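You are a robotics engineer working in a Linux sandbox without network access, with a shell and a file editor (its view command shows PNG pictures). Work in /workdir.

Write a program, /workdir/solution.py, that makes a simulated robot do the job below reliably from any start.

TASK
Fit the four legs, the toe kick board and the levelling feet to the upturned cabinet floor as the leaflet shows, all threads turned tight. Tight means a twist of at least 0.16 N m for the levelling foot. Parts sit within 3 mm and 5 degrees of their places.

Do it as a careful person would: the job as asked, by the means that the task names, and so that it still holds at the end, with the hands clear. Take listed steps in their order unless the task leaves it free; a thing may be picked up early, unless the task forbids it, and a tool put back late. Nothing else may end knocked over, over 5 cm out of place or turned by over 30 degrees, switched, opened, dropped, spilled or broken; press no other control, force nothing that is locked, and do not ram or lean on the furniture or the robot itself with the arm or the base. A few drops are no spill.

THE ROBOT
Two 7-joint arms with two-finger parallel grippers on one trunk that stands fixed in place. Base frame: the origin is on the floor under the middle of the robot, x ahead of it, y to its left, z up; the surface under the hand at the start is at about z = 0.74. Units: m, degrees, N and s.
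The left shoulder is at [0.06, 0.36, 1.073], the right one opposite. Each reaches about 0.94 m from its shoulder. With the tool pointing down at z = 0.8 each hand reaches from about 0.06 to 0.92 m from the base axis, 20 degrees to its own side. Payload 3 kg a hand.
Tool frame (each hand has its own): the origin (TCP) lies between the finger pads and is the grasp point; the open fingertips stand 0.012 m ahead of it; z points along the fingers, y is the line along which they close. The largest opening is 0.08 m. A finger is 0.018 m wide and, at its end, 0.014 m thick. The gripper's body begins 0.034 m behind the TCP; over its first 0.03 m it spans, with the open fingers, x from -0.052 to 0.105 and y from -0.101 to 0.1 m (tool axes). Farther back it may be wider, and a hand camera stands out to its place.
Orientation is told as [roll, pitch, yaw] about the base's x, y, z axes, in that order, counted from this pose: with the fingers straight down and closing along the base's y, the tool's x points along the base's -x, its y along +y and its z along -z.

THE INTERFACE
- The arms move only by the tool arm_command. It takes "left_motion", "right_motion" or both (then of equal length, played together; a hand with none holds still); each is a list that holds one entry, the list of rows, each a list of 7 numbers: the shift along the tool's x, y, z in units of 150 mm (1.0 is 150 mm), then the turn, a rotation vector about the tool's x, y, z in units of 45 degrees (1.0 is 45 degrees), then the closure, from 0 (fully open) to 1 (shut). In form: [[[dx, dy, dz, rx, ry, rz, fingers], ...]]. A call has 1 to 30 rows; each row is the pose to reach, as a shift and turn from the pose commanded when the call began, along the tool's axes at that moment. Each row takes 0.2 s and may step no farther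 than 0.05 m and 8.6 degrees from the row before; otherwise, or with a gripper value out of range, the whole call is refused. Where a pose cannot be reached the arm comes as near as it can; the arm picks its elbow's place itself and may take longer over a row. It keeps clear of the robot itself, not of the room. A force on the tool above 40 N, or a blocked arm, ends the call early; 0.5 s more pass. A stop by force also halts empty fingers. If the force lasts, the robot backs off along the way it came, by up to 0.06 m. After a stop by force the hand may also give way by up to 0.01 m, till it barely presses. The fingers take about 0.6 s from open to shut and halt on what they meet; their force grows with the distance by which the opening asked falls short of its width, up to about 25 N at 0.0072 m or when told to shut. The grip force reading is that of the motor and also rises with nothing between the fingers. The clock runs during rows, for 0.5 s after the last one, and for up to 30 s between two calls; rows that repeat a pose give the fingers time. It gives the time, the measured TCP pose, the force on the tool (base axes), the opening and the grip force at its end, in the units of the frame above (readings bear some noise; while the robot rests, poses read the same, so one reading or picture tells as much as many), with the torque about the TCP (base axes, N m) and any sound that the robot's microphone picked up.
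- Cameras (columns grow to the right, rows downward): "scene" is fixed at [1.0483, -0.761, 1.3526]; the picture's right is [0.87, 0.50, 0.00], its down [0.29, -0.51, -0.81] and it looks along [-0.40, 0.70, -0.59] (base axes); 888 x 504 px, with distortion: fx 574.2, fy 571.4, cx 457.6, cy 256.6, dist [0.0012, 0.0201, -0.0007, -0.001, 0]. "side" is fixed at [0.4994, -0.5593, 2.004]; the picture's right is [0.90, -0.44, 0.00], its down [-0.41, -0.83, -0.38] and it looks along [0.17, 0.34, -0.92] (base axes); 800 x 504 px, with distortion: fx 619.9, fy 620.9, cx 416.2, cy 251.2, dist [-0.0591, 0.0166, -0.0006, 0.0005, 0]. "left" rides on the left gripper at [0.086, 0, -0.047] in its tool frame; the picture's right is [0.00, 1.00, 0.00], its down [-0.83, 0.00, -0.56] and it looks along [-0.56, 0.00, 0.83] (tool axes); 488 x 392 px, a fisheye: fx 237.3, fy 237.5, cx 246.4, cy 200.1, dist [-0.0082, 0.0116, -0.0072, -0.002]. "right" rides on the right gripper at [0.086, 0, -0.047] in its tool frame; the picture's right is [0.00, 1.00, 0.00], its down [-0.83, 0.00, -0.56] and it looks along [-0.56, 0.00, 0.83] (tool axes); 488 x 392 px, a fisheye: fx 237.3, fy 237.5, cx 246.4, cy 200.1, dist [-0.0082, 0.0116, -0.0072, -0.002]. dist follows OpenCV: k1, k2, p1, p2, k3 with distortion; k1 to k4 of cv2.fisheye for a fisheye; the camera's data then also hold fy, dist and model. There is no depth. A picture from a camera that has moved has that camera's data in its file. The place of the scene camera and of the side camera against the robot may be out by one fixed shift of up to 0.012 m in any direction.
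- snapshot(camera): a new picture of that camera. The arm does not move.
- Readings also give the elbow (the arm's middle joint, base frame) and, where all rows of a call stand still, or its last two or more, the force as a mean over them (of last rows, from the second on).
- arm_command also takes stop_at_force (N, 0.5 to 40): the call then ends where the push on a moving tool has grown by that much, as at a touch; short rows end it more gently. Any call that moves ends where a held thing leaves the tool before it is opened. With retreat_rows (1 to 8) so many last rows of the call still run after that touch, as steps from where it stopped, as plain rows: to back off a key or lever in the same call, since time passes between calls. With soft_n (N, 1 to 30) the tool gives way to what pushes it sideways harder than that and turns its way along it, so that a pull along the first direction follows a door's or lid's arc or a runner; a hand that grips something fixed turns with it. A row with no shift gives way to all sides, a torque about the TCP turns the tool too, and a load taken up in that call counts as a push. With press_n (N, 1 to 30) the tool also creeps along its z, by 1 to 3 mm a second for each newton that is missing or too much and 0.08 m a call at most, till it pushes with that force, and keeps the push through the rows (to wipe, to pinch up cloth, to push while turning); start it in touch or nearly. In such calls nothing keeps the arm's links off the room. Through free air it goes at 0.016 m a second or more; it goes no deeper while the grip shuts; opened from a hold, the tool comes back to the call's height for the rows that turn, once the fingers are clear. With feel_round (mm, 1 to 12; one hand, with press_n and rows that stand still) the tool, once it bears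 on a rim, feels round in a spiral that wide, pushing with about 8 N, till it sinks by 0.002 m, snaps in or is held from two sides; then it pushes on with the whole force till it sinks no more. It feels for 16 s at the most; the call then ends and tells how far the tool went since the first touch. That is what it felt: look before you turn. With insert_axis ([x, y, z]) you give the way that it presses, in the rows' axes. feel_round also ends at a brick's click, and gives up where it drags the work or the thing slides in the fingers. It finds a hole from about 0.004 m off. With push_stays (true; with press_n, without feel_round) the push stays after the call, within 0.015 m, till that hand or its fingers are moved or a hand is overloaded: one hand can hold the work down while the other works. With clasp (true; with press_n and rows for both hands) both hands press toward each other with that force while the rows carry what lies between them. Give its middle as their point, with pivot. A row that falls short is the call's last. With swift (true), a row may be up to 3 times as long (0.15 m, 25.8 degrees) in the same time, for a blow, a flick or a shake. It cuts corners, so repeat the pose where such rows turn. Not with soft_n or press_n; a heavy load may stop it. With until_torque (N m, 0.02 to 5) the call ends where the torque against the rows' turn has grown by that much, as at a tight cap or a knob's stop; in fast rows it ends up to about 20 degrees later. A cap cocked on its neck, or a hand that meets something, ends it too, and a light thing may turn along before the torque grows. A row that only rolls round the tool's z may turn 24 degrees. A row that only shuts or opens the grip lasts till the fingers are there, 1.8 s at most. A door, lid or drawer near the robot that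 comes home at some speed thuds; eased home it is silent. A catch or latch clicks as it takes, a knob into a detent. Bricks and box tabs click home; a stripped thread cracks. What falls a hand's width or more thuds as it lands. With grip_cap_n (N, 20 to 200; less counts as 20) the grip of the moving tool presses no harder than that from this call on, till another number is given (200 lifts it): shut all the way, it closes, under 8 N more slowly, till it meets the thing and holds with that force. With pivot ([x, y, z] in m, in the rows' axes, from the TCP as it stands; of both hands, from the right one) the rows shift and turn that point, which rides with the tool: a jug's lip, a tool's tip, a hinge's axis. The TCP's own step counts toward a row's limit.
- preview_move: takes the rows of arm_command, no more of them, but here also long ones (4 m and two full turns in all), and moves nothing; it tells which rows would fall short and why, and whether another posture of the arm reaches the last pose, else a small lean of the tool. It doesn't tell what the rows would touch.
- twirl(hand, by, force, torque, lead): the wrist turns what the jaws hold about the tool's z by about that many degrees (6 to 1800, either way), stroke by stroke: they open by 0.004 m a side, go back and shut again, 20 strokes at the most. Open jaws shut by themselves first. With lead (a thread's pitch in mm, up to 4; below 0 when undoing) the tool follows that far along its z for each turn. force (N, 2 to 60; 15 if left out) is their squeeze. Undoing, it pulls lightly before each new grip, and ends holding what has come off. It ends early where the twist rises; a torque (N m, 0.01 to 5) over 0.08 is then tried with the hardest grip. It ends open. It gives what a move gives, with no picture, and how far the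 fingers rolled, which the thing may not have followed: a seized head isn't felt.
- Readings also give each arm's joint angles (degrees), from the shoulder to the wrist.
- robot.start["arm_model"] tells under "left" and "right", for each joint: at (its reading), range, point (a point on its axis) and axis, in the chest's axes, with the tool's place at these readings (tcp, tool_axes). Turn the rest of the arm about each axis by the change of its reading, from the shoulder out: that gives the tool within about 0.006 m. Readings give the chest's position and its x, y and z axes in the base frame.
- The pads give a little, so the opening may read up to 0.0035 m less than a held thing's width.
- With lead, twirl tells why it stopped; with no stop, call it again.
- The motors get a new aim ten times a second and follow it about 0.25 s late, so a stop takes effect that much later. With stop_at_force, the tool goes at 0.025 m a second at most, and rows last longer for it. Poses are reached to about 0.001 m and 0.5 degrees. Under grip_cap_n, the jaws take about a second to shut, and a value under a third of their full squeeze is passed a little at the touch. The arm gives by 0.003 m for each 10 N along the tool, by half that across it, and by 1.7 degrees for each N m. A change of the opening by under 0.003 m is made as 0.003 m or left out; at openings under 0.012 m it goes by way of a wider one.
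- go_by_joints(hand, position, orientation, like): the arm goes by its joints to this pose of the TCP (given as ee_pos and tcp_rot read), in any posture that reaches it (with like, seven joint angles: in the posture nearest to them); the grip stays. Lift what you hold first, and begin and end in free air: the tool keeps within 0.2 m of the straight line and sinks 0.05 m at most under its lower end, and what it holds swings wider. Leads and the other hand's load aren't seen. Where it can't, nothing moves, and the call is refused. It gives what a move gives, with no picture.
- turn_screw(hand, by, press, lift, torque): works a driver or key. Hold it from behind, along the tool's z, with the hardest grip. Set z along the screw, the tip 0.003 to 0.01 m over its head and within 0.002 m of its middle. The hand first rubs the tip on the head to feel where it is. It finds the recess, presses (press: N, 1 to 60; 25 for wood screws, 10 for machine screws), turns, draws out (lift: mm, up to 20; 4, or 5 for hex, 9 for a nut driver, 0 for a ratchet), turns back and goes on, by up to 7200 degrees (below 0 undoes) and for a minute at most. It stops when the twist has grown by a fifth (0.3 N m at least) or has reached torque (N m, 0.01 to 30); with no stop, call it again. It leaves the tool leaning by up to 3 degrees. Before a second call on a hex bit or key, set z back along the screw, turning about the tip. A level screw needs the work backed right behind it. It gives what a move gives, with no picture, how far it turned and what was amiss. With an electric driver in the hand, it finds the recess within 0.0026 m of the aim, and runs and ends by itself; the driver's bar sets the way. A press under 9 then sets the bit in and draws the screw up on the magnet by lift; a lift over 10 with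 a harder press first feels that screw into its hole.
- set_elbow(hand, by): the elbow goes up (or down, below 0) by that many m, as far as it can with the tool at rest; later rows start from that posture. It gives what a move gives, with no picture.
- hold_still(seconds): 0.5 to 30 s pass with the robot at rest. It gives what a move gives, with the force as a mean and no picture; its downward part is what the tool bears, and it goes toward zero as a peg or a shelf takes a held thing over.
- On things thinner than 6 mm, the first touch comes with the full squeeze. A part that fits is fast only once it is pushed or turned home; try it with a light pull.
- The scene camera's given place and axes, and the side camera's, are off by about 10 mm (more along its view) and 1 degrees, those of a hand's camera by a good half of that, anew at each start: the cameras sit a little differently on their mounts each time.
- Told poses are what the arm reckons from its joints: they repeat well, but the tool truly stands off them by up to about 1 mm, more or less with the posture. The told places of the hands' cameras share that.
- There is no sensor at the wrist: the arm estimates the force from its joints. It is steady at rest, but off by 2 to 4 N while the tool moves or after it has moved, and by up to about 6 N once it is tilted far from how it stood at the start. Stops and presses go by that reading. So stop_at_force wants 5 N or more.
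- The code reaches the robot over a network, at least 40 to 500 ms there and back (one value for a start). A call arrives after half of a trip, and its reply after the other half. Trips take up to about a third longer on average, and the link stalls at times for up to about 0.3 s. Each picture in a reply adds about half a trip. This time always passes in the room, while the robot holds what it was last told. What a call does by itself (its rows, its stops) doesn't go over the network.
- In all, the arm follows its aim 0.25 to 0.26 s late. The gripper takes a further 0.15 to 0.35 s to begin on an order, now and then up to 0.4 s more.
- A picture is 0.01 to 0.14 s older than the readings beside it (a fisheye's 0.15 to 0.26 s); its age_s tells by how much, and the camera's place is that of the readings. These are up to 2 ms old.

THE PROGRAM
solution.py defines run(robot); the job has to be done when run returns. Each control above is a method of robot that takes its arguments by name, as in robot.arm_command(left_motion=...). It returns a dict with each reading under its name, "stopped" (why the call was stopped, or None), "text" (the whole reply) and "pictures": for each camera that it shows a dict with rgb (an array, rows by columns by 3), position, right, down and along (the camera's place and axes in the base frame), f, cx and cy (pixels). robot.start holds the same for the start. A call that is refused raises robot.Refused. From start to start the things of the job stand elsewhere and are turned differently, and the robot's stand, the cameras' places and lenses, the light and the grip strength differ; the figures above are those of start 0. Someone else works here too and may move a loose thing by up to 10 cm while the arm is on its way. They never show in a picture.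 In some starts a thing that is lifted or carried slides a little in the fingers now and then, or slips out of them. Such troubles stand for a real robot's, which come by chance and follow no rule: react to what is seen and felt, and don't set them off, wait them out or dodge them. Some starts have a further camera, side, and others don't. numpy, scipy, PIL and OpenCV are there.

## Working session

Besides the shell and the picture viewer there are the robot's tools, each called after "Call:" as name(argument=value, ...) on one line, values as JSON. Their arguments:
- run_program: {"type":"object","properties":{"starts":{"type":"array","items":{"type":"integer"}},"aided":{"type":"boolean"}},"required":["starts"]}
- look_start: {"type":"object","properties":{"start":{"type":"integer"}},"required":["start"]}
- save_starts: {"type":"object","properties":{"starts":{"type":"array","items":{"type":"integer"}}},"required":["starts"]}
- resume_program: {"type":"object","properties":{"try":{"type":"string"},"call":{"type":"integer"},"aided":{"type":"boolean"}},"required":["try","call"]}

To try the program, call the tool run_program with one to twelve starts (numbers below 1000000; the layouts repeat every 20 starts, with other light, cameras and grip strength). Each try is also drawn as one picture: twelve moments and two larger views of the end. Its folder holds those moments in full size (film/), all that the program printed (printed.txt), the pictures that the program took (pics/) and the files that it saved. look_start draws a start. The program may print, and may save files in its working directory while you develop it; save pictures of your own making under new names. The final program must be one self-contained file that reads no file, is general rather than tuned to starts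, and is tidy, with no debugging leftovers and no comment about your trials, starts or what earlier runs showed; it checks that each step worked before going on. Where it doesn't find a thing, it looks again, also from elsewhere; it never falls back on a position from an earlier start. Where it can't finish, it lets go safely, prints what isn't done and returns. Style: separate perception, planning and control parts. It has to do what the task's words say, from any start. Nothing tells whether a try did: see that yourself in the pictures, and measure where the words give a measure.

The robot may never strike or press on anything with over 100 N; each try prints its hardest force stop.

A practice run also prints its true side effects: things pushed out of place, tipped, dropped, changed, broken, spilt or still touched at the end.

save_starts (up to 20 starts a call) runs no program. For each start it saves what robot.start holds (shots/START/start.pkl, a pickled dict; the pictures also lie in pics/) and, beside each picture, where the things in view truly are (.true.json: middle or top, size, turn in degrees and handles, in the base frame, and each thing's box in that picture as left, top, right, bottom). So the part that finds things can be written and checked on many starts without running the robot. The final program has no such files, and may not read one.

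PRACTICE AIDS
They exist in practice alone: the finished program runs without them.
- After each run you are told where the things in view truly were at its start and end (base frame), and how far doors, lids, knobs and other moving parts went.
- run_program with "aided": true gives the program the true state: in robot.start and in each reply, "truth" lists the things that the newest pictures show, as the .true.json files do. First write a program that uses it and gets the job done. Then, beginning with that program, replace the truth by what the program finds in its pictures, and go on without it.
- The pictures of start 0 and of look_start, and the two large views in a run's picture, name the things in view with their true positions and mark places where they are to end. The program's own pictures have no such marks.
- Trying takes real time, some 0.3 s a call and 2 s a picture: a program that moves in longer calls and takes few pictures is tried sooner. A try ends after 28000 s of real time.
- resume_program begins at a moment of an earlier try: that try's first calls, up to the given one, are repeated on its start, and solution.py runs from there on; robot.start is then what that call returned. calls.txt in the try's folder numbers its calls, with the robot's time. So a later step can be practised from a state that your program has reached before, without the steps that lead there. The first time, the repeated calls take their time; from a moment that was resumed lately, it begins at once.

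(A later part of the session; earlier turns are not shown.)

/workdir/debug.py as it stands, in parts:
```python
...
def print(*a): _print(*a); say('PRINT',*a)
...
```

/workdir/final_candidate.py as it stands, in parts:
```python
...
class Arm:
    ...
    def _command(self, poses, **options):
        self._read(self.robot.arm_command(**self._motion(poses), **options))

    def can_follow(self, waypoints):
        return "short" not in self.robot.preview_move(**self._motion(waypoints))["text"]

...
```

Call:
resume_program(try="029_start125", call=268, aided=true)

```text
start 125: the program ran to its end; ended at 597 s after 3 calls; force stops 0; side effects: none; picture: runs/030_start125/film.png
truly, at the start (base frame, m): cabinet floor middle [0.728, -0.186, 0.76], turned -84.0 degrees; cabinet leg middle [0.655, 0.135, 0.798], turned -90.0 degrees; cabinet leg middle [0.725, 0.135, 0.798], turned -90.0 degrees; cabinet leg middle [0.795, 0.135, 0.798], turned -90.0 degrees; cabinet leg middle [0.865, 0.135, 0.798], turned -90.0 degrees; toe kick board middle [0.76, -0.473, 0.794], turned 180.0 degrees; levelling foot middle [0.655, 0.065, 0.765], turned -90.0 degrees; levelling foot middle [0.725, 0.065, 0.765], turned -90.0 degrees; levelling foot middle [0.795, 0.065, 0.765], turned -90.0 degrees; levelling foot middle [0.865, 0.065, 0.765], turned -90.0 degrees
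truly, at the end (base frame, m): cabinet floor middle [0.695, -0.201, 0.76], turned -90.0 degrees; cabinet leg middle [0.62, -0.306, 0.808], turned -92.0 degrees; cabinet leg middle [0.77, -0.306, 0.808], turned -90.0 degrees; cabinet leg middle [0.62, -0.096, 0.808], turned -89.0 degrees; cabinet leg middle [0.77, -0.096, 0.808], turned -90.0 degrees; toe kick board middle [0.783, -0.201, 0.804], turned -90.0 degrees; levelling foot middle [0.62, -0.306, 0.852], turned -119.0 degrees; levelling foot middle [0.77, -0.306, 0.86], turned -90.0 degrees; levelling foot middle [0.62, -0.096, 0.86], turned -120.0 degrees; levelling foot middle [0.77, -0.096, 0.86], turned -90.0 degrees; leaflet middle [1.03, -0.3, 0.873], turned -89.0 degrees
541.3 [0.6195, -0.3064, 0.8773] [0.0, -0.1, 5.4] [-1.3, 0.2, -0.8] [0.11, -0.23, -0.12] 0.0751 None
[]
[(' leg', [0.62, -0.306, 0.808], 0), ('foot', [0.62, -0.306, 0.86], 0)]
596.6 [0.6196, -0.3057, 0.8709] [0.4, -0.1, 5.6] [1.1, 0.8, -1.2] [0.1, 0.05, -0.12] 0.0735 None
['fingers rolled: 720.0', 'strokes: 6']
[(' leg', [0.62, -0.306, 0.808], 0), ('foot', [0.62, -0.306, 0.852], 0)]
```

```bash
cd /workdir && cat > solution.py <<'EOF'
def run(robot):
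    r=robot.start
    print(r.get('t'),r['right_ee_pos'],r['right_tcp_rot'],r['right_ft_force'],r['right_moment'],r['right_gripper_width'],r.get('stopped'))
    print([x[:400] for x in r['text'].split('\n') if not x.startswith(('t:','left','right','chest','truth'))][:6])
    robot.snapshot(camera='right'); robot.snapshot(camera='scene')
EOF
```

```text
(no output)
```

Call:
resume_program(try="029_start125", call=269)

```text
start 125: the program ran to its end; ended at 580 s after 2 calls; force stops 0; side effects: cl leg1 on the floor; cl foot1 on the floor; picture: runs/031_start125/film.png
truly, at the start (base frame, m): cabinet floor middle [0.728, -0.186, 0.76], turned -84.0 degrees; cabinet leg middle [0.655, 0.135, 0.798], turned -90.0 degrees; cabinet leg middle [0.725, 0.135, 0.798], turned -90.0 degrees; cabinet leg middle [0.795, 0.135, 0.798], turned -90.0 degrees; cabinet leg middle [0.865, 0.135, 0.798], turned -90.0 degrees; toe kick board middle [0.76, -0.473, 0.794], turned 180.0 degrees; levelling foot middle [0.655, 0.065, 0.765], turned -90.0 degrees; levelling foot middle [0.725, 0.065, 0.765], turned -90.0 degrees; levelling foot middle [0.795, 0.065, 0.765], turned -90.0 degrees; levelling foot middle [0.865, 0.065, 0.765], turned -90.0 degrees
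truly, at the end (base frame, m): cabinet floor middle [0.695, -0.2, 0.76], turned -90.0 degrees; cabinet leg middle [-0.372, -1.322, 0.019], turned -81.0 degrees; cabinet leg middle [0.77, -0.305, 0.808], turned -91.0 degrees; cabinet leg middle [0.62, -0.095, 0.808], turned -90.0 degrees; cabinet leg middle [0.77, -0.095, 0.808], turned -90.0 degrees; toe kick board middle [0.783, -0.2, 0.804], turned -90.0 degrees; levelling foot middle [-0.42, -1.321, 0.024], turned 78.0 degrees; levelling foot middle [0.77, -0.305, 0.86], turned -91.0 degrees; levelling foot middle [0.62, -0.095, 0.86], turned -121.0 degrees; levelling foot middle [0.77, -0.095, 0.86], turned -90.0 degrees; leaflet middle [1.03, -0.3, 0.873], turned -89.0 degrees
578.6 [0.6195, -0.3061, 0.8719] [-0.1, -0.1, 85.9] [0.5, 0.0, -1.9] [0.12, -0.02, 0.01] 0.0 the grip shut on nothing
['heard: thud, thud, thud', 'fingers rolled: 280.0', 'strokes: 3', 'stopped: the grip shut on nothing']
```

```bash
cd /workdir && cp final_candidate.py solution.py; ls runs/029_start124/pics | grep png | tr '\n' ' ' | sed 's/.png//g' | cut -c180-620; echo; awk '$1>=66 && $1<=135' runs/029_start124/calls.txt | sed 's/arm_command/a/; s/snapshot/S/; s/preview_move/p/; s/ s / /' | tr '\n' ';'
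```

```text
 048_right 052_right 061_right 065_right 071_right 077_right 079_right 081_right 084_right 098_right 105_right 109_right 111_right 116_right 119_right 123_right 129_right 132_right 134_right 141_right 144_right 147_right 153_right 157_right 159_right 164_right 167_right 172_left 177_left 181_left 183_left 188_left 191_left 195_left 200_left 203_left 206_left 211_left 214_left 219_right 221_right 223_right 225_right 228_right 234_right 23

66 174.0 S;67 178.4 p;68 178.5 p;69 178.6 p;70 178.6 p;71 178.8 p;72 178.9 p;73 178.9 p;74 179.0 p;75 179.2 p;76 179.3 p;77 183.3 a;78 186.9 a;79 186.9 S;80 188.4 a;81 191.3 a;82 192.3 a;83 194.0 a;84 196.2 a;85 196.3 S;86 201.0 a;87 204.6 a;88 204.7 S;89 206.3 a;90 206.4 S;91 207.9 a;92 209.3 a;93 210.2 a;94 211.4 a;95 211.4 S;96 212.9 a;97 214.7 a;98 214.8 S;99 215.9 p;100 219.3 a;101 219.4 S;102 220.8 a;103 223.8 a;104 225.5 a;105 227.7 a;106 227.7 S;107 232.1 a;108 235.9 a;109 235.9 S;110 237.6 a;111 237.7 S;112 239.2 a;113 240.6 a;114 241.6 a;115 242.6 a;116 243.8 a;117 243.8 S;118 245.5 a;119 247.3 a;120 247.3 S;121 248.0 p;122 252.4 a;123 252.5 S;124 254.0 a;125 257.0 a;126 258.7 a;127 260.9 a;128 260.9 S;129 265.4 a;130 269.1 a;131 269.2 S;132 270.9 a;133 271.0 S;134 272.5 a;135 273.8 a;
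```

```bash
cd /workdir && md5sum solution.py final_candidate.py && wc -l solution.py && ls runs | tail -15
```

```text
6d23898d5b30884cb94c0b476d6b8979  solution.py
6d23898d5b30884cb94c0b476d6b8979  final_candidate.py
1907 solution.py
028_start118
028_start119
028_start120
029_start121
029_start122
029_start123
029_start124
029_start125
029_start126
029_start127
029_start128
029_start129
029_start130
030_start125
031_start125
```

```bash
cd /workdir && ls runs/029_start124 && cat runs/029_start124/printed.txt && sed -n 1,140p runs/029_start124/calls.txt | cut -c1-220
```

```text
calls.txt
film
film.png
pics
printed.txt
solution.py
Trying again: the leg left the fingers
1 3.3 s arm_command
2 6.7 s arm_command
3 6.7 s snapshot
4 10.6 s arm_command
5 10.7 s snapshot
6 13.1 s arm_command
7 13.2 s snapshot
8 17.6 s arm_command
9 17.7 s snapshot
10 26.2 s arm_command
11 29.3 s arm_command
12 32.1 s arm_command
13 32.1 s snapshot
14 36.0 s arm_command
15 36.0 s snapshot
16 38.5 s arm_command
17 38.6 s snapshot
18 43.0 s arm_command
19 43.1 s snapshot
20 67.7 s arm_command
21 71.3 s arm_command
22 71.3 s snapshot
23 75.2 s arm_command
24 75.3 s snapshot
25 77.7 s arm_command
26 77.8 s snapshot
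27 82.2 s arm_command
28 82.4 s snapshot
29 92.4 s arm_command
30 96.6 s arm_command
31 96.7 s snapshot
32 100.5 s arm_command
33 100.6 s snapshot
34 103.1 s arm_command
35 103.1 s snapshot
36 107.6 s arm_command
37 107.7 s snapshot
38 117.1 s preview_move
39 121.1 s arm_command
40 121.2 s snapshot
41 122.6 s arm_command
42 125.6 s arm_command
43 127.7 s arm_command
44 134.2 s arm_command
45 135.3 s arm_command
46 137.1 s arm_command
47 137.2 s snapshot
48 137.9 s preview_move
49 142.4 s arm_command
50 142.4 s snapshot
51 143.9 s arm_command
52 146.9 s arm_command
53 148.6 s arm_command
54 150.8 s arm_command
55 150.8 s snapshot
56 155.4 s arm_command
57 156.6 s arm_command
58 158.3 s arm_command
59 162.9 s arm_command
60 163.0 s snapshot
61 166.9 s arm_command
62 166.9 s snapshot
63 169.4 s arm_command
64 169.5 s snapshot
65 173.9 s arm_command
66 174.0 s snapshot
67 178.4 s preview_move
68 178.5 s preview_move
69 178.6 s preview_move
70 178.6 s preview_move
71 178.8 s preview_move
72 178.9 s preview_move
73 178.9 s preview_move
74 179.0 s preview_move
75 179.2 s preview_move
76 179.3 s preview_move
77 183.3 s arm_command
78 186.9 s arm_command
79 186.9 s snapshot
80 188.4 s arm_command
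81 191.3 s arm_command
82 192.3 s arm_command
83 194.0 s arm_command
84 196.2 s arm_command
85 196.3 s snapshot
86 201.0 s arm_command
87 204.6 s arm_command
88 204.7 s snapshot
89 206.3 s arm_command
90 206.4 s snapshot
91 207.9 s arm_command
92 209.3 s arm_command
93 210.2 s arm_command
94 211.4 s arm_command
95 211.4 s snapshot
96 212.9 s arm_command
97 214.7 s arm_command
98 214.8 s snapshot
99 215.9 s preview_move
100 219.3 s arm_command
101 219.4 s snapshot
102 220.8 s arm_command
103 223.8 s arm_command
104 225.5 s arm_command
105 227.7 s arm_command
106 227.7 s snapshot
107 232.1 s arm_command
108 235.9 s arm_command
109 235.9 s snapshot
110 237.6 s arm_command
111 237.7 s snapshot
112 239.2 s arm_command
113 240.6 s arm_command
114 241.6 s arm_command
115 242.6 s arm_command
116 243.8 s arm_command
117 243.8 s snapshot
118 245.5 s arm_command
119 247.3 s arm_command
120 247.3 s snapshot
121 248.0 s preview_move
122 252.4 s arm_command
123 252.5 s snapshot
124 254.0 s arm_command
125 257.0 s arm_command
126 258.7 s arm_command
127 260.9 s arm_command
128 260.9 s snapshot
129 265.4 s arm_command
130 269.1 s arm_command
131 269.2 s snapshot
132 270.9 s arm_command
133 271.0 s snapshot
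134 272.5 s arm_command
135 273.8 s arm_command
136 274.8 s arm_command
137 275.9 s arm_command
138 276.0 s snapshot
139 277.7 s arm_command
140 279.4 s arm_command
```

```bash
cd /workdir && wc -l src/* && cat build.sh && cat src/p5*.py
```

```text
  226 src/p1_model.py
  698 src/p2_perception.py
  433 src/p3_planning.py
  128 src/p4_control.py
  422 src/p5_job.py
 1907 total
#!/bin/bash
# build.sh [final | hookfile]
cd /workdir
cat src/p*.py > solution.py
if [ "$1" != final ]; then if [ -n "$1" ]; then sed "/^#HOOK/r $1" debug.py >> solution.py; else cat debug.py >> solution.py; fi; fi
python -c "import solution" && rm -rf __pycache__


# =============================================================================================
# The job
# =============================================================================================

TIGHTENING_TORQUE = 0.3
MOST_STEPS = 90
SEARCH_SPOTS = [(0.72, -0.2), (0.72, 0.1), (0.72, -0.5), (0.72, 0.35), (0.88, -0.3), (0.88, 0.2), (0.7, -0.7)]


class CannotGoOn(Exception):
    """The job cannot be finished."""


class Job:
    """The leaflet's steps: the legs, the board, the feet."""

    def __init__(self, robot):
        self.arms = [Arm(robot, "right"), Arm(robot, "left")]
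        self.scene = Scene()
        self.planner = Planner(self.scene, self.arms)
        self.working_place, self.tight, self.passed, self.redone = None, set(), set(), Counter()

    def do(self):
        """Takes one step after the other, each chosen from how things stand after the last."""
        for _ in range(MOST_STEPS):
            try:
                if not self.step():
                    return
            except Mishap as mishap:
                print("Trying again:", mishap)
        raise CannotGoOn("too much went wrong")

    def step(self):
        """Does what is to be done next.  Returns False when there is nothing left."""
        scene = self.scene
        for arm in self.arms:
            self.free(arm)
        if self.working_place is None:
            self.survey()
        while scene.lost:
            self.find(min(scene.lost, key=scene.things.index))
        for kind, parts in scene.stages.items():
            if any(part.place is None for part in parts):
                self.move_one_of(scene.loose(kind))
                return True
        for kind, parts in scene.stages.items():
            slack = [part for part in parts if kind == "foot" and part not in self.tight]
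            if (scene.loose(kind) or slack) and not self.planner.is_handy(self.working_place.pose()):
                self.draw_floor()
            elif scene.loose(kind):
                self.move_one_of(scene.loose(kind))
            elif slack:
                self.tighten(slack[0])
            elif not self.passed >= set(parts):
                self.inspect(parts)
            else:
                continue
            return True
        return False

    def move_one_of(self, parts):
        move = self.first_possible(self.planner.next_moves(parts))
        self.passed -= {move.part, *parts}
        self.tight -= {move.part, *parts}
        if isinstance(move, Drag):
            self.drag(move)
        else:
            self.carry(move)

    def stand_clear(self):
        """Leaves both hands empty and away from the work."""
        for _ in range(3):
            try:
                for arm in self.arms:
                    self.free(arm)
                self.make_way()
                return
            except Mishap as mishap:
                print("While drawing back:", mishap)

    def left_to_do(self):
        """In words, what has not been done."""
        parts = [part for stage in self.scene.stages.values() for part in stage if part not in self.passed]
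        return ", ".join(f"{count} x {kind}" for kind, count in Counter(part.kind for part in parts).items())

    # ---- Getting about

    def travel(self, arm, goal):
        """Takes an arm to a pose over whatever is in the way, the other arm being out of its way."""
        self.make_way(arm)
        self.pass_over(arm, goal)

    def pass_over(self, arm, goal):
        obstacles = Obstacles(self.scene.known(arm.load))
        if not obstacles.admit(arm.reach, goal, arm.opening):
            raise Mishap(f"there is no room where the {arm.name} hand was to go")
        crossing = route(arm.reach, arm.pose, goal, arm.opening, obstacles, arm.load)
        step = NEAR_STEP if arm.load else FREE_STEP
        arm.follow([(crossing[:1], NEAR_STEP), (crossing, step), ([goal], NEAR_STEP)])

    def make_way(self, arm=None):
        for other in self.arms:
            if other is not arm and distance(other.pose, other.reach.rest) > 0.02:
                self.pass_over(other, other.reach.rest)

    def nearest_arm(self, position):
        return max(self.arms, key=lambda arm: arm.reach.spare(tool_at([*position[:2], 0.9])))

    def first_possible(self, moves):
        """The first of some moves whose poses the arm says that it reaches."""
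        for move in moves:
            arm = move.arm
            self.make_way(arm)
            stops = [arm.pose, raised(move.start, HOVER), move.start, raised(move.end, HOVER), move.end]
            if arm.can_follow([pose for a, b in zip(stops, stops[1:]) for pose in arm.reach.between(a, b, 6)[1:]]):
                return move
            self.planner.failed_tools.append(move.start)
        raise CannotGoOn("a part lies where no hand can take it")

    # ---- Looking

    def look(self, arm):
        self.scene.views.append(arm.look())
        return self.scene.views[-1]

    def look_around(self, spot, arm=None):
        arm, views = arm or self.nearest_arm(spot), []
        arm.aim_opening(FULL_OPENING)
        for pose in arm.reach.vantages(spot):
            self.travel(arm, pose)
            views.append(self.look(arm))
        return views

    def survey(self):
        """Finds out how each camera sits on its hand, and where everything is."""
        scene = self.scene
        views = [view for arm in self.arms for view in self.calibrate(arm)]
        for thing in (scene.rack, scene.board):
            scene.search(views, thing)
            thing.lose()
        views = self.find(scene.rack)
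        scene.take_stock(views, scene.legs)
        scene.take_stock(views, scene.feet)
        views = self.find(scene.board)
        if not scene.search(views, scene.holder, [standing("holder", scene.board.pose)]):
            self.find(scene.holder)
        scene.note_place(scene.board)
        self.working_place = self.planner.working_place()
        if self.working_place is None:
            raise CannotGoOn("there is no room for the cabinet floor within reach")

    def calibrate(self, arm):
        floor = self.scene.floor
        for spot in ([] if floor.pose is None else [floor.pose[:2, 3]]) + SEARCH_SPOTS:
            views = self.look_around(spot, arm)
            if self.scene.search(views, floor, camera=arm.camera):
                return views
        raise CannotGoOn("the cabinet floor is not to be seen")

    def find(self, thing):
        """Looks for a thing where it was last, then all over the table.  Returns the views that show it."""
        scene, spots = self.scene, list(SEARCH_SPOTS)
        guesses = [place.pose() for place in scene.free_places(thing.kind)]
        if thing.pose is not None:
            last = thing.pose[:2, 3]
            spots = [last] + sorted(spots, key=lambda spot: np.linalg.norm(spot - last))
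            guesses.append(thing.pose)
        for spot in spots:
            views = self.look_around(spot)
            for other in (scene.floor, scene.rack):
                if other in scene.known(thing):
                    scene.refit(views, other, CLEARLY_SEEN)
            if not scene.search(views, thing, guesses):
                continue
            if np.linalg.norm(thing.pose[:2, 3] - spot) > 0.08:
                views = self.look_around(thing.pose[:2, 3])
                if not scene.search(views, thing, [thing.pose]):
                    thing.lose()
                    continue
            scene.note_place(thing)
            return views
        raise CannotGoOn(f"a {thing.kind} is not to be found")

    def confirm(self, view, thing):
        """Corrects the poses of a thing and of what it sits on.  What isn't there counts as lost."""
        for checked in dict.fromkeys([thing.root, thing]):
            if self.scene.is_missing(view, checked):
                checked.lose()
                raise Mishap(f"the {checked.kind} is not where it was")

    def inspect(self, parts):
        """Looks at some parts from several sides.  What doesn't sit true is to be done again."""
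        scene = self.scene
        views = self.look_around(scene.floor.pose[:2, 3])
        if not scene.refit(views, scene.floor):
            scene.floor.lose()
            return
        for part in parts:
            if not scene.refit(views, part):
                part.lose()
            elif scene.misfit(part) < 0.7 + 0.15 * self.redone[part]:
                self.passed.add(part)
            else:
                self.redone[part] += 1
                self.tight.discard(part)
                if part.kind != "foot":
                    part.place = None

    # ---- Taking and letting go

    def grasp(self, move):
        """Hovers over a thing, looks where it is now, goes down around it and shuts the fingers.

        Returns the hold: where the tool then is against the thing.
        """
        arm, part, approach = move.arm, move.part, move.grasp.approach
        arm.aim_opening(move.grasp.opening)
        self.travel(arm, raised(part.pose @ approach, HOVER))
        for _ in range(3):
            before = part.pose
            self.confirm(self.look(arm), part)
            goal = clear_over(part.place.base, part.pose @ approach) if part.place else part.pose @ approach
            arm.go(raised(goal, HOVER))
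            if distance(before, part.pose) < 0.005:
                break
        arm.at_work = True
        there = arm.feel_toward([goal], 10) or arm.feel_toward([goal], 12) or distance(arm.pose, goal) < 0.006
        hold = invert(part.pose) @ arm.pose if approach is move.grasp.hold else move.grasp.hold
        if not (there and arm.shut()):
            self.planner.failed_tools.append(goal)
            part.lose()
            raise Mishap(f"the fingers did not get round the {part.kind}")
        return hold

    def let_go(self, arm):
        """Opens the fingers and draws back."""
        arm.release(min(arm.opening + FINGER_ROOM, FULL_OPENING))
        arm.go(raised(arm.pose, HOVER))
        arm.at_work = False

    def free(self, arm):
        """After a mishap: gets rid of what a hand still holds in the best way that works, and draws back."""
        for way in (self.put_back, self.put_aside, self.set_down):
            try:
                if arm.load:
                    way(arm)
            except Mishap as mishap:
                print("Trying another way:", mishap)
        if arm.at_work:
            self.let_go(arm)

    def put_back(self, arm):
        self.check_hold(arm, self.look(arm))
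        self.put(self.planner.moves(arm.load, self.scene.free(self.scene.stands[arm.load.kind])))

    def put_aside(self, arm):
        self.put(self.planner.moves(arm.load, self.planner.places_aside(arm.load)))

    def set_down(self, arm, height=TABLE_Z + FINGERTIP):
        """Lowers a held part till it rests on something or the tool is at a height, and lets go."""
        arm.load.lose()
        goal = raised(arm.pose, height - arm.pose[2, 3])
        if not arm.feel_toward([goal], 8):
            arm.feel_toward([goal], 6)
        self.let_go(arm)

    # ---- The floor

    def draw_floor(self):
        """Draws the floor to where the hands can work straight down at all four sockets."""
        floor = self.scene.floor
        move = self.first_possible(self.planner.moves(floor, [self.working_place], grasps=floor_grasps(self.scene)))
        arm, hold = move.arm, self.grasp(move)
        arm.feel_toward([pose @ hold for pose in spaced([floor.pose, move.place.pose()], 0.01)], 25)
        self.scene.move(floor, arm.pose @ invert(hold))
        self.let_go(arm)
        self.confirm(self.look(arm), floor)

    # ---- Carrying a part to its place

    def carry(self, move):
        arm, part = move.arm, move.part
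        astray = part.place is None
        depth = 0.02 if astray else part.place.depth
        arm.take(part, self.grasp(move))
        arm.go(raised(arm.pose, depth + 0.015), SLOW_STEP)
        if not move.place.base:
            self.lay_down(move)
            return
        view = self.look(arm)
        if part.kind == "board" and astray:
            self.scene.refit_way_up(view, part)
        self.check_hold(arm, view, spigot=True)
        self.put(itertools.chain(self.planner.moves(part, [move.place]), self.planner.next_moves([part])))

    def put(self, moves):
        """Puts down a held part by the first of some moves."""
        move = next(moves, None)
        if move is None:
            raise Mishap("there is no way to put the part down as it is held")
        try:
            (self.insert if move.place.base else self.lay_down)(move)
        except Mishap:
            if move.arm.load:
                self.planner.failed_tools.append(move.end)
            raise

    def lay_down(self, move):
        goal = move.place.pose(move.yaw) @ move.arm.hold
        self.travel(move.arm, raised(goal, 0.035))
        self.set_down(move.arm, goal[2, 3] - 0.001)

    def drag(self, drag):
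        """Draws a part out of a corner with the fingertips pressed on top of it."""
        arm = drag.arm
        arm.aim_opening(CRADLE_OPENING)
        self.travel(arm, raised(drag.start, 0.03))
        self.planner.failed_tools.append(drag.start)
        drag.part.lose()
        arm.at_work = True
        arm.feel_toward([raised(drag.start, -0.005)], 8)
        arm.press_toward(shift(drag.end[:3, 3] - drag.start[:3, 3]) @ arm.pose, 7)
        arm.go(raised(arm.pose, HOVER))
        arm.at_work = False

    def check_hold(self, arm, view, spigot=False):
        """Sees how the part lies in the fingers now."""
        part = arm.load
        if not self.scene.refit_held(view, part):
            arm.wait(0.5)
            raise Mishap(f"the {part.kind} does not lie in the fingers as it should")
        if spigot and part.kind == "leg":
            self.scene.refit_spigot([view], part, WELL_SEEN)
        arm.hold = invert(part.pose) @ arm.pose

    def insert(self, move):
        """Lines a held part up over its place by sight, pushes it home and lets go."""
        arm, part, place = move.arm, move.part, move.place

        def above(height, twist=0, veers=0):
            return raised(place.pose(move.yaw + twist), height) @ np.linalg.matrix_power(place.veer, veers) @ arm.hold

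        def line_up(height):
            view = self.look(arm)
            self.check_hold(arm, view)
            self.confirm(view, place.base.root)
            if place.base.place:
                self.scene.refit([view], place.base, CLEARLY_SEEN)
            arm.go(above(height))

        def height():
            return part.pose[2, 3] - place.pose()[2, 3]

        def push(goal):
            return arm.feel_toward([goal], 10) or arm.feel_toward([goal], 14)

        self.travel(arm, above(place.depth + 0.03))
        line_up(place.depth + 0.006)
        for attempt in range(4):
            line_up(place.depth + 0.003)
            for twist in self.planner.twists(move):
                if twist:
                    arm.go(above(height() + 0.003, twist), SLOW_STEP)
                push(above(0.007, twist))
                if height() < 0.009:
                    break
            if attempt and height() > place.depth - 0.003:
                arm.feel_for_hole(12)
            if height() < place.depth - 0.003:
                push(above(0.007, twist, 1 + attempt // 2))
                push(above(-0.002, twist, 1 + attempt // 2))
            self.check_hold(arm, self.look(arm))
            if height() < 0.0012 + 0.001 * attempt:
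                break
            arm.go(above(place.depth + 0.006), SLOW_STEP)
        else:
            place.base.root.lose()
            raise Mishap(f"the {part.kind} would not go in")
        if part.kind == "board":
            arm.feel_toward([above(height() + 0.001)], 10)
        part.place = place
        self.let_go(arm)
        self.confirm(self.look(arm), part)

    # ---- Tightening

    def tighten(self, foot):
        """Turns a foot till the twist rises, with the hand on the axis of the leg's socket."""
        arm = self.nearest_arm(foot.pose[:3, 3])

        def on_top():
            seat = self.scene.true_seat(foot)
            top = raised(seat, max(foot.pose[2, 3] - seat[2, 3], 0) + FOOT_THICKNESS)[:3, 3]
            return tool_at(top, arm.reach.heading(top))

        arm.aim_opening(2 * FOOT_RADIUS + FINGER_ROOM)
        self.travel(arm, raised(on_top(), 0.04))
        self.confirm(self.look(arm), foot)
        goal = on_top()
        arm.go(raised(goal, 0.02))
        arm.at_work = True
        if not (arm.feel_toward([goal], 10) or arm.feel_toward([goal], 12)):
            raise Mishap("the fingers did not get round the foot")
        for _ in range(3):
            if arm.twirl(720, TIGHTENING_TORQUE):
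                self.tight.add(foot)
                break
        foot.pose = raised(foot.pose, self.scene.true_seat(foot)[2, 3] - foot.pose[2, 3])
        arm.go(raised(arm.pose, 0.04))
        arm.at_work = False
        self.confirm(self.look(arm), foot)


def run(robot):
    job = Job(robot)
    try:
        job.do()
    except CannotGoOn as reason:
        print(f"Not done, since {reason}: {job.left_to_do()}")
    job.stand_clear()
```

```bash
cd /workdir && cat src/p4*.py; cat runs/029_start125/printed.txt
```

```text
# =============================================================================================
# Control
# =============================================================================================

SHIFT_UNIT, TURN_UNIT, ROWS_A_CALL, TURN_A_ROW = 0.15, 45.0, 22, 7.5
FREE_STEP, NEAR_STEP, SLOW_STEP = 0.035, 0.02, 0.008  # metres a row


class Mishap(Exception):
    """A step went wrong in a way that another look and another try may mend."""


def spaced(waypoints, step):
    """Evenly spaced poses along waypoints, from after the first to the last."""
    turns = [rotation_between(a, b) for a, b in zip(waypoints, waypoints[1:])]
    efforts = np.cumsum([0] + [max(distance(a, b) / step, np.linalg.norm(turned) / TURN_A_ROW, 1e-6)
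                               for a, b, turned in zip(waypoints, waypoints[1:], turns)])
    poses = []
    for index in np.interp(np.linspace(0, efforts[-1], int(efforts[-1]) + 2)[1:], efforts, range(len(efforts))):
        k = min(int(index), len(turns) - 1)
        share = index - k
        pose = waypoints[k] @ turn(turns[k], share * np.linalg.norm(turns[k]))
        pose[:3, 3] += share * (waypoints[k + 1][:3, 3] - waypoints[k][:3, 3])
        poses.append(pose)
    return poses


class Arm:
    """One arm with its gripper and its camera, and the part that it holds."""

    def __init__(self, robot, name):
        self.robot, self.name = robot, name
        self.reach = Reach(np.add(robot.start["chest position"], robot.start["arm_model"][name]["point"][0]))
        self.closure, self.load, self.hold, self.at_work = 0.0, None, None, False
        self._read(robot.start)
        self.camera = HandCamera(robot.start["pictures"][name], self.pose)

    def _read(self, reply):
        self.pose = shift(reply[self.name + "_ee_pos"])
        self.pose[:3, :3] = Rotation.from_euler("xyz", reply[self.name + "_tcp_rot"], degrees=True).as_matrix()
        self.pose = self.pose @ TOOL_DOWN
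        self.opening, self.stopped = reply[self.name + "_gripper_width"], reply.get("stopped") or ""
        if self.load:
            self.load.pose = self.pose @ invert(self.hold)
            if "left the tool" in self.stopped or self.opening < 0.004:
                part, self.load = self.load, None
                part.lose()
                raise Mishap(f"the {part.kind} left the fingers")

    def _motion(self, poses):
        rows = [[*transform(invert(self.pose), pose[:3, 3]) / SHIFT_UNIT,
                 *rotation_between(self.pose, pose) / TURN_UNIT, self.closure] for pose in poses]
        return {self.name + "_motion": [np.array(rows).tolist()]}

    def _command(self, poses, **options):
        self._read(self.robot.arm_command(**self._motion(poses), **options))

    def can_follow(self, waypoints):
        return "short" not in self.robot.preview_move(**self._motion(waypoints))["text"]

    def follow(self, stretches):
        """Goes through free air along stretches, each some waypoints and a step, and comes to rest."""
        poses = [self.pose]
        for waypoints, step in stretches:
            poses += spaced([poses[-1], *waypoints], step)
        poses = poses[1:] + poses[-1:] * 3
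        for part in np.array_split(poses, -(-len(poses) // ROWS_A_CALL)):
            self._command(part)
            if self.stopped:
                self.at_work = True
                raise Mishap(f"the {self.name} arm was stopped: {self.stopped}")

    def go(self, goal, step=NEAR_STEP):
        self.follow([([goal], step)])

    def feel_toward(self, waypoints, force):
        """Goes slowly along waypoints till the push grows by a force.  Returns whether it got there."""
        poses = spaced([self.pose, *waypoints], 0.01)
        for part in np.array_split(poses + poses[-1:], -(-len(poses) // ROWS_A_CALL)):
            self._command(part, stop_at_force=force)
            if self.stopped:
                return False
        return True

    def feel_for_hole(self, force):
        """Presses the held part down on a rim and feels round for the hole."""
        self._command([self.pose] * 3, press_n=force, feel_round=4, insert_axis=list(-self.pose[2, :3]))

    def press_toward(self, goal, force):
        """Goes slowly to a pose while it keeps pressing down with a force."""
        self._command(spaced([self.pose, goal], 0.004), press_n=force, insert_axis=list(-self.pose[2, :3]))

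    def wait(self, seconds):
        self._read(self.robot.hold_still(seconds=seconds))

    def aim_opening(self, width):
        """Sets the opening that the fingers go to with the next motion."""
        self.closure = float(np.clip(1 - width / FULL_OPENING, 0, 1))

    def shut(self):
        """Shuts the fingers.  Returns whether something is between them."""
        self.aim_opening(0)
        self._command([self.pose])
        return self.opening > 0.006

    def take(self, part, hold):
        self.load, self.hold, part.place = part, hold, None

    def release(self, width=FULL_OPENING):
        self.load = None
        self.aim_opening(width)
        self._command([self.pose])

    def twirl(self, degrees, torque):
        """Screws in what is between the fingers.  Returns whether the twist rose to the torque."""
        lead = 1000 * THREAD_PITCH * float(np.sign(degrees))
        self._read(self.robot.twirl(hand=self.name, by=degrees, force=20, torque=torque, lead=lead))
        self.aim_opening(self.opening)
        return "torque" in self.stopped

    def look(self):
        view = View(self.camera, self.robot.snapshot(camera=self.name)["pictures"][self.name], self.opening)
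        self.pose = view.told_tool
        if self.load:
            self.load.pose = self.pose @ invert(self.hold)
        return view
Trying again: the foot is not where it was
Not done, since a foot is not to be found: 4 x foot
```

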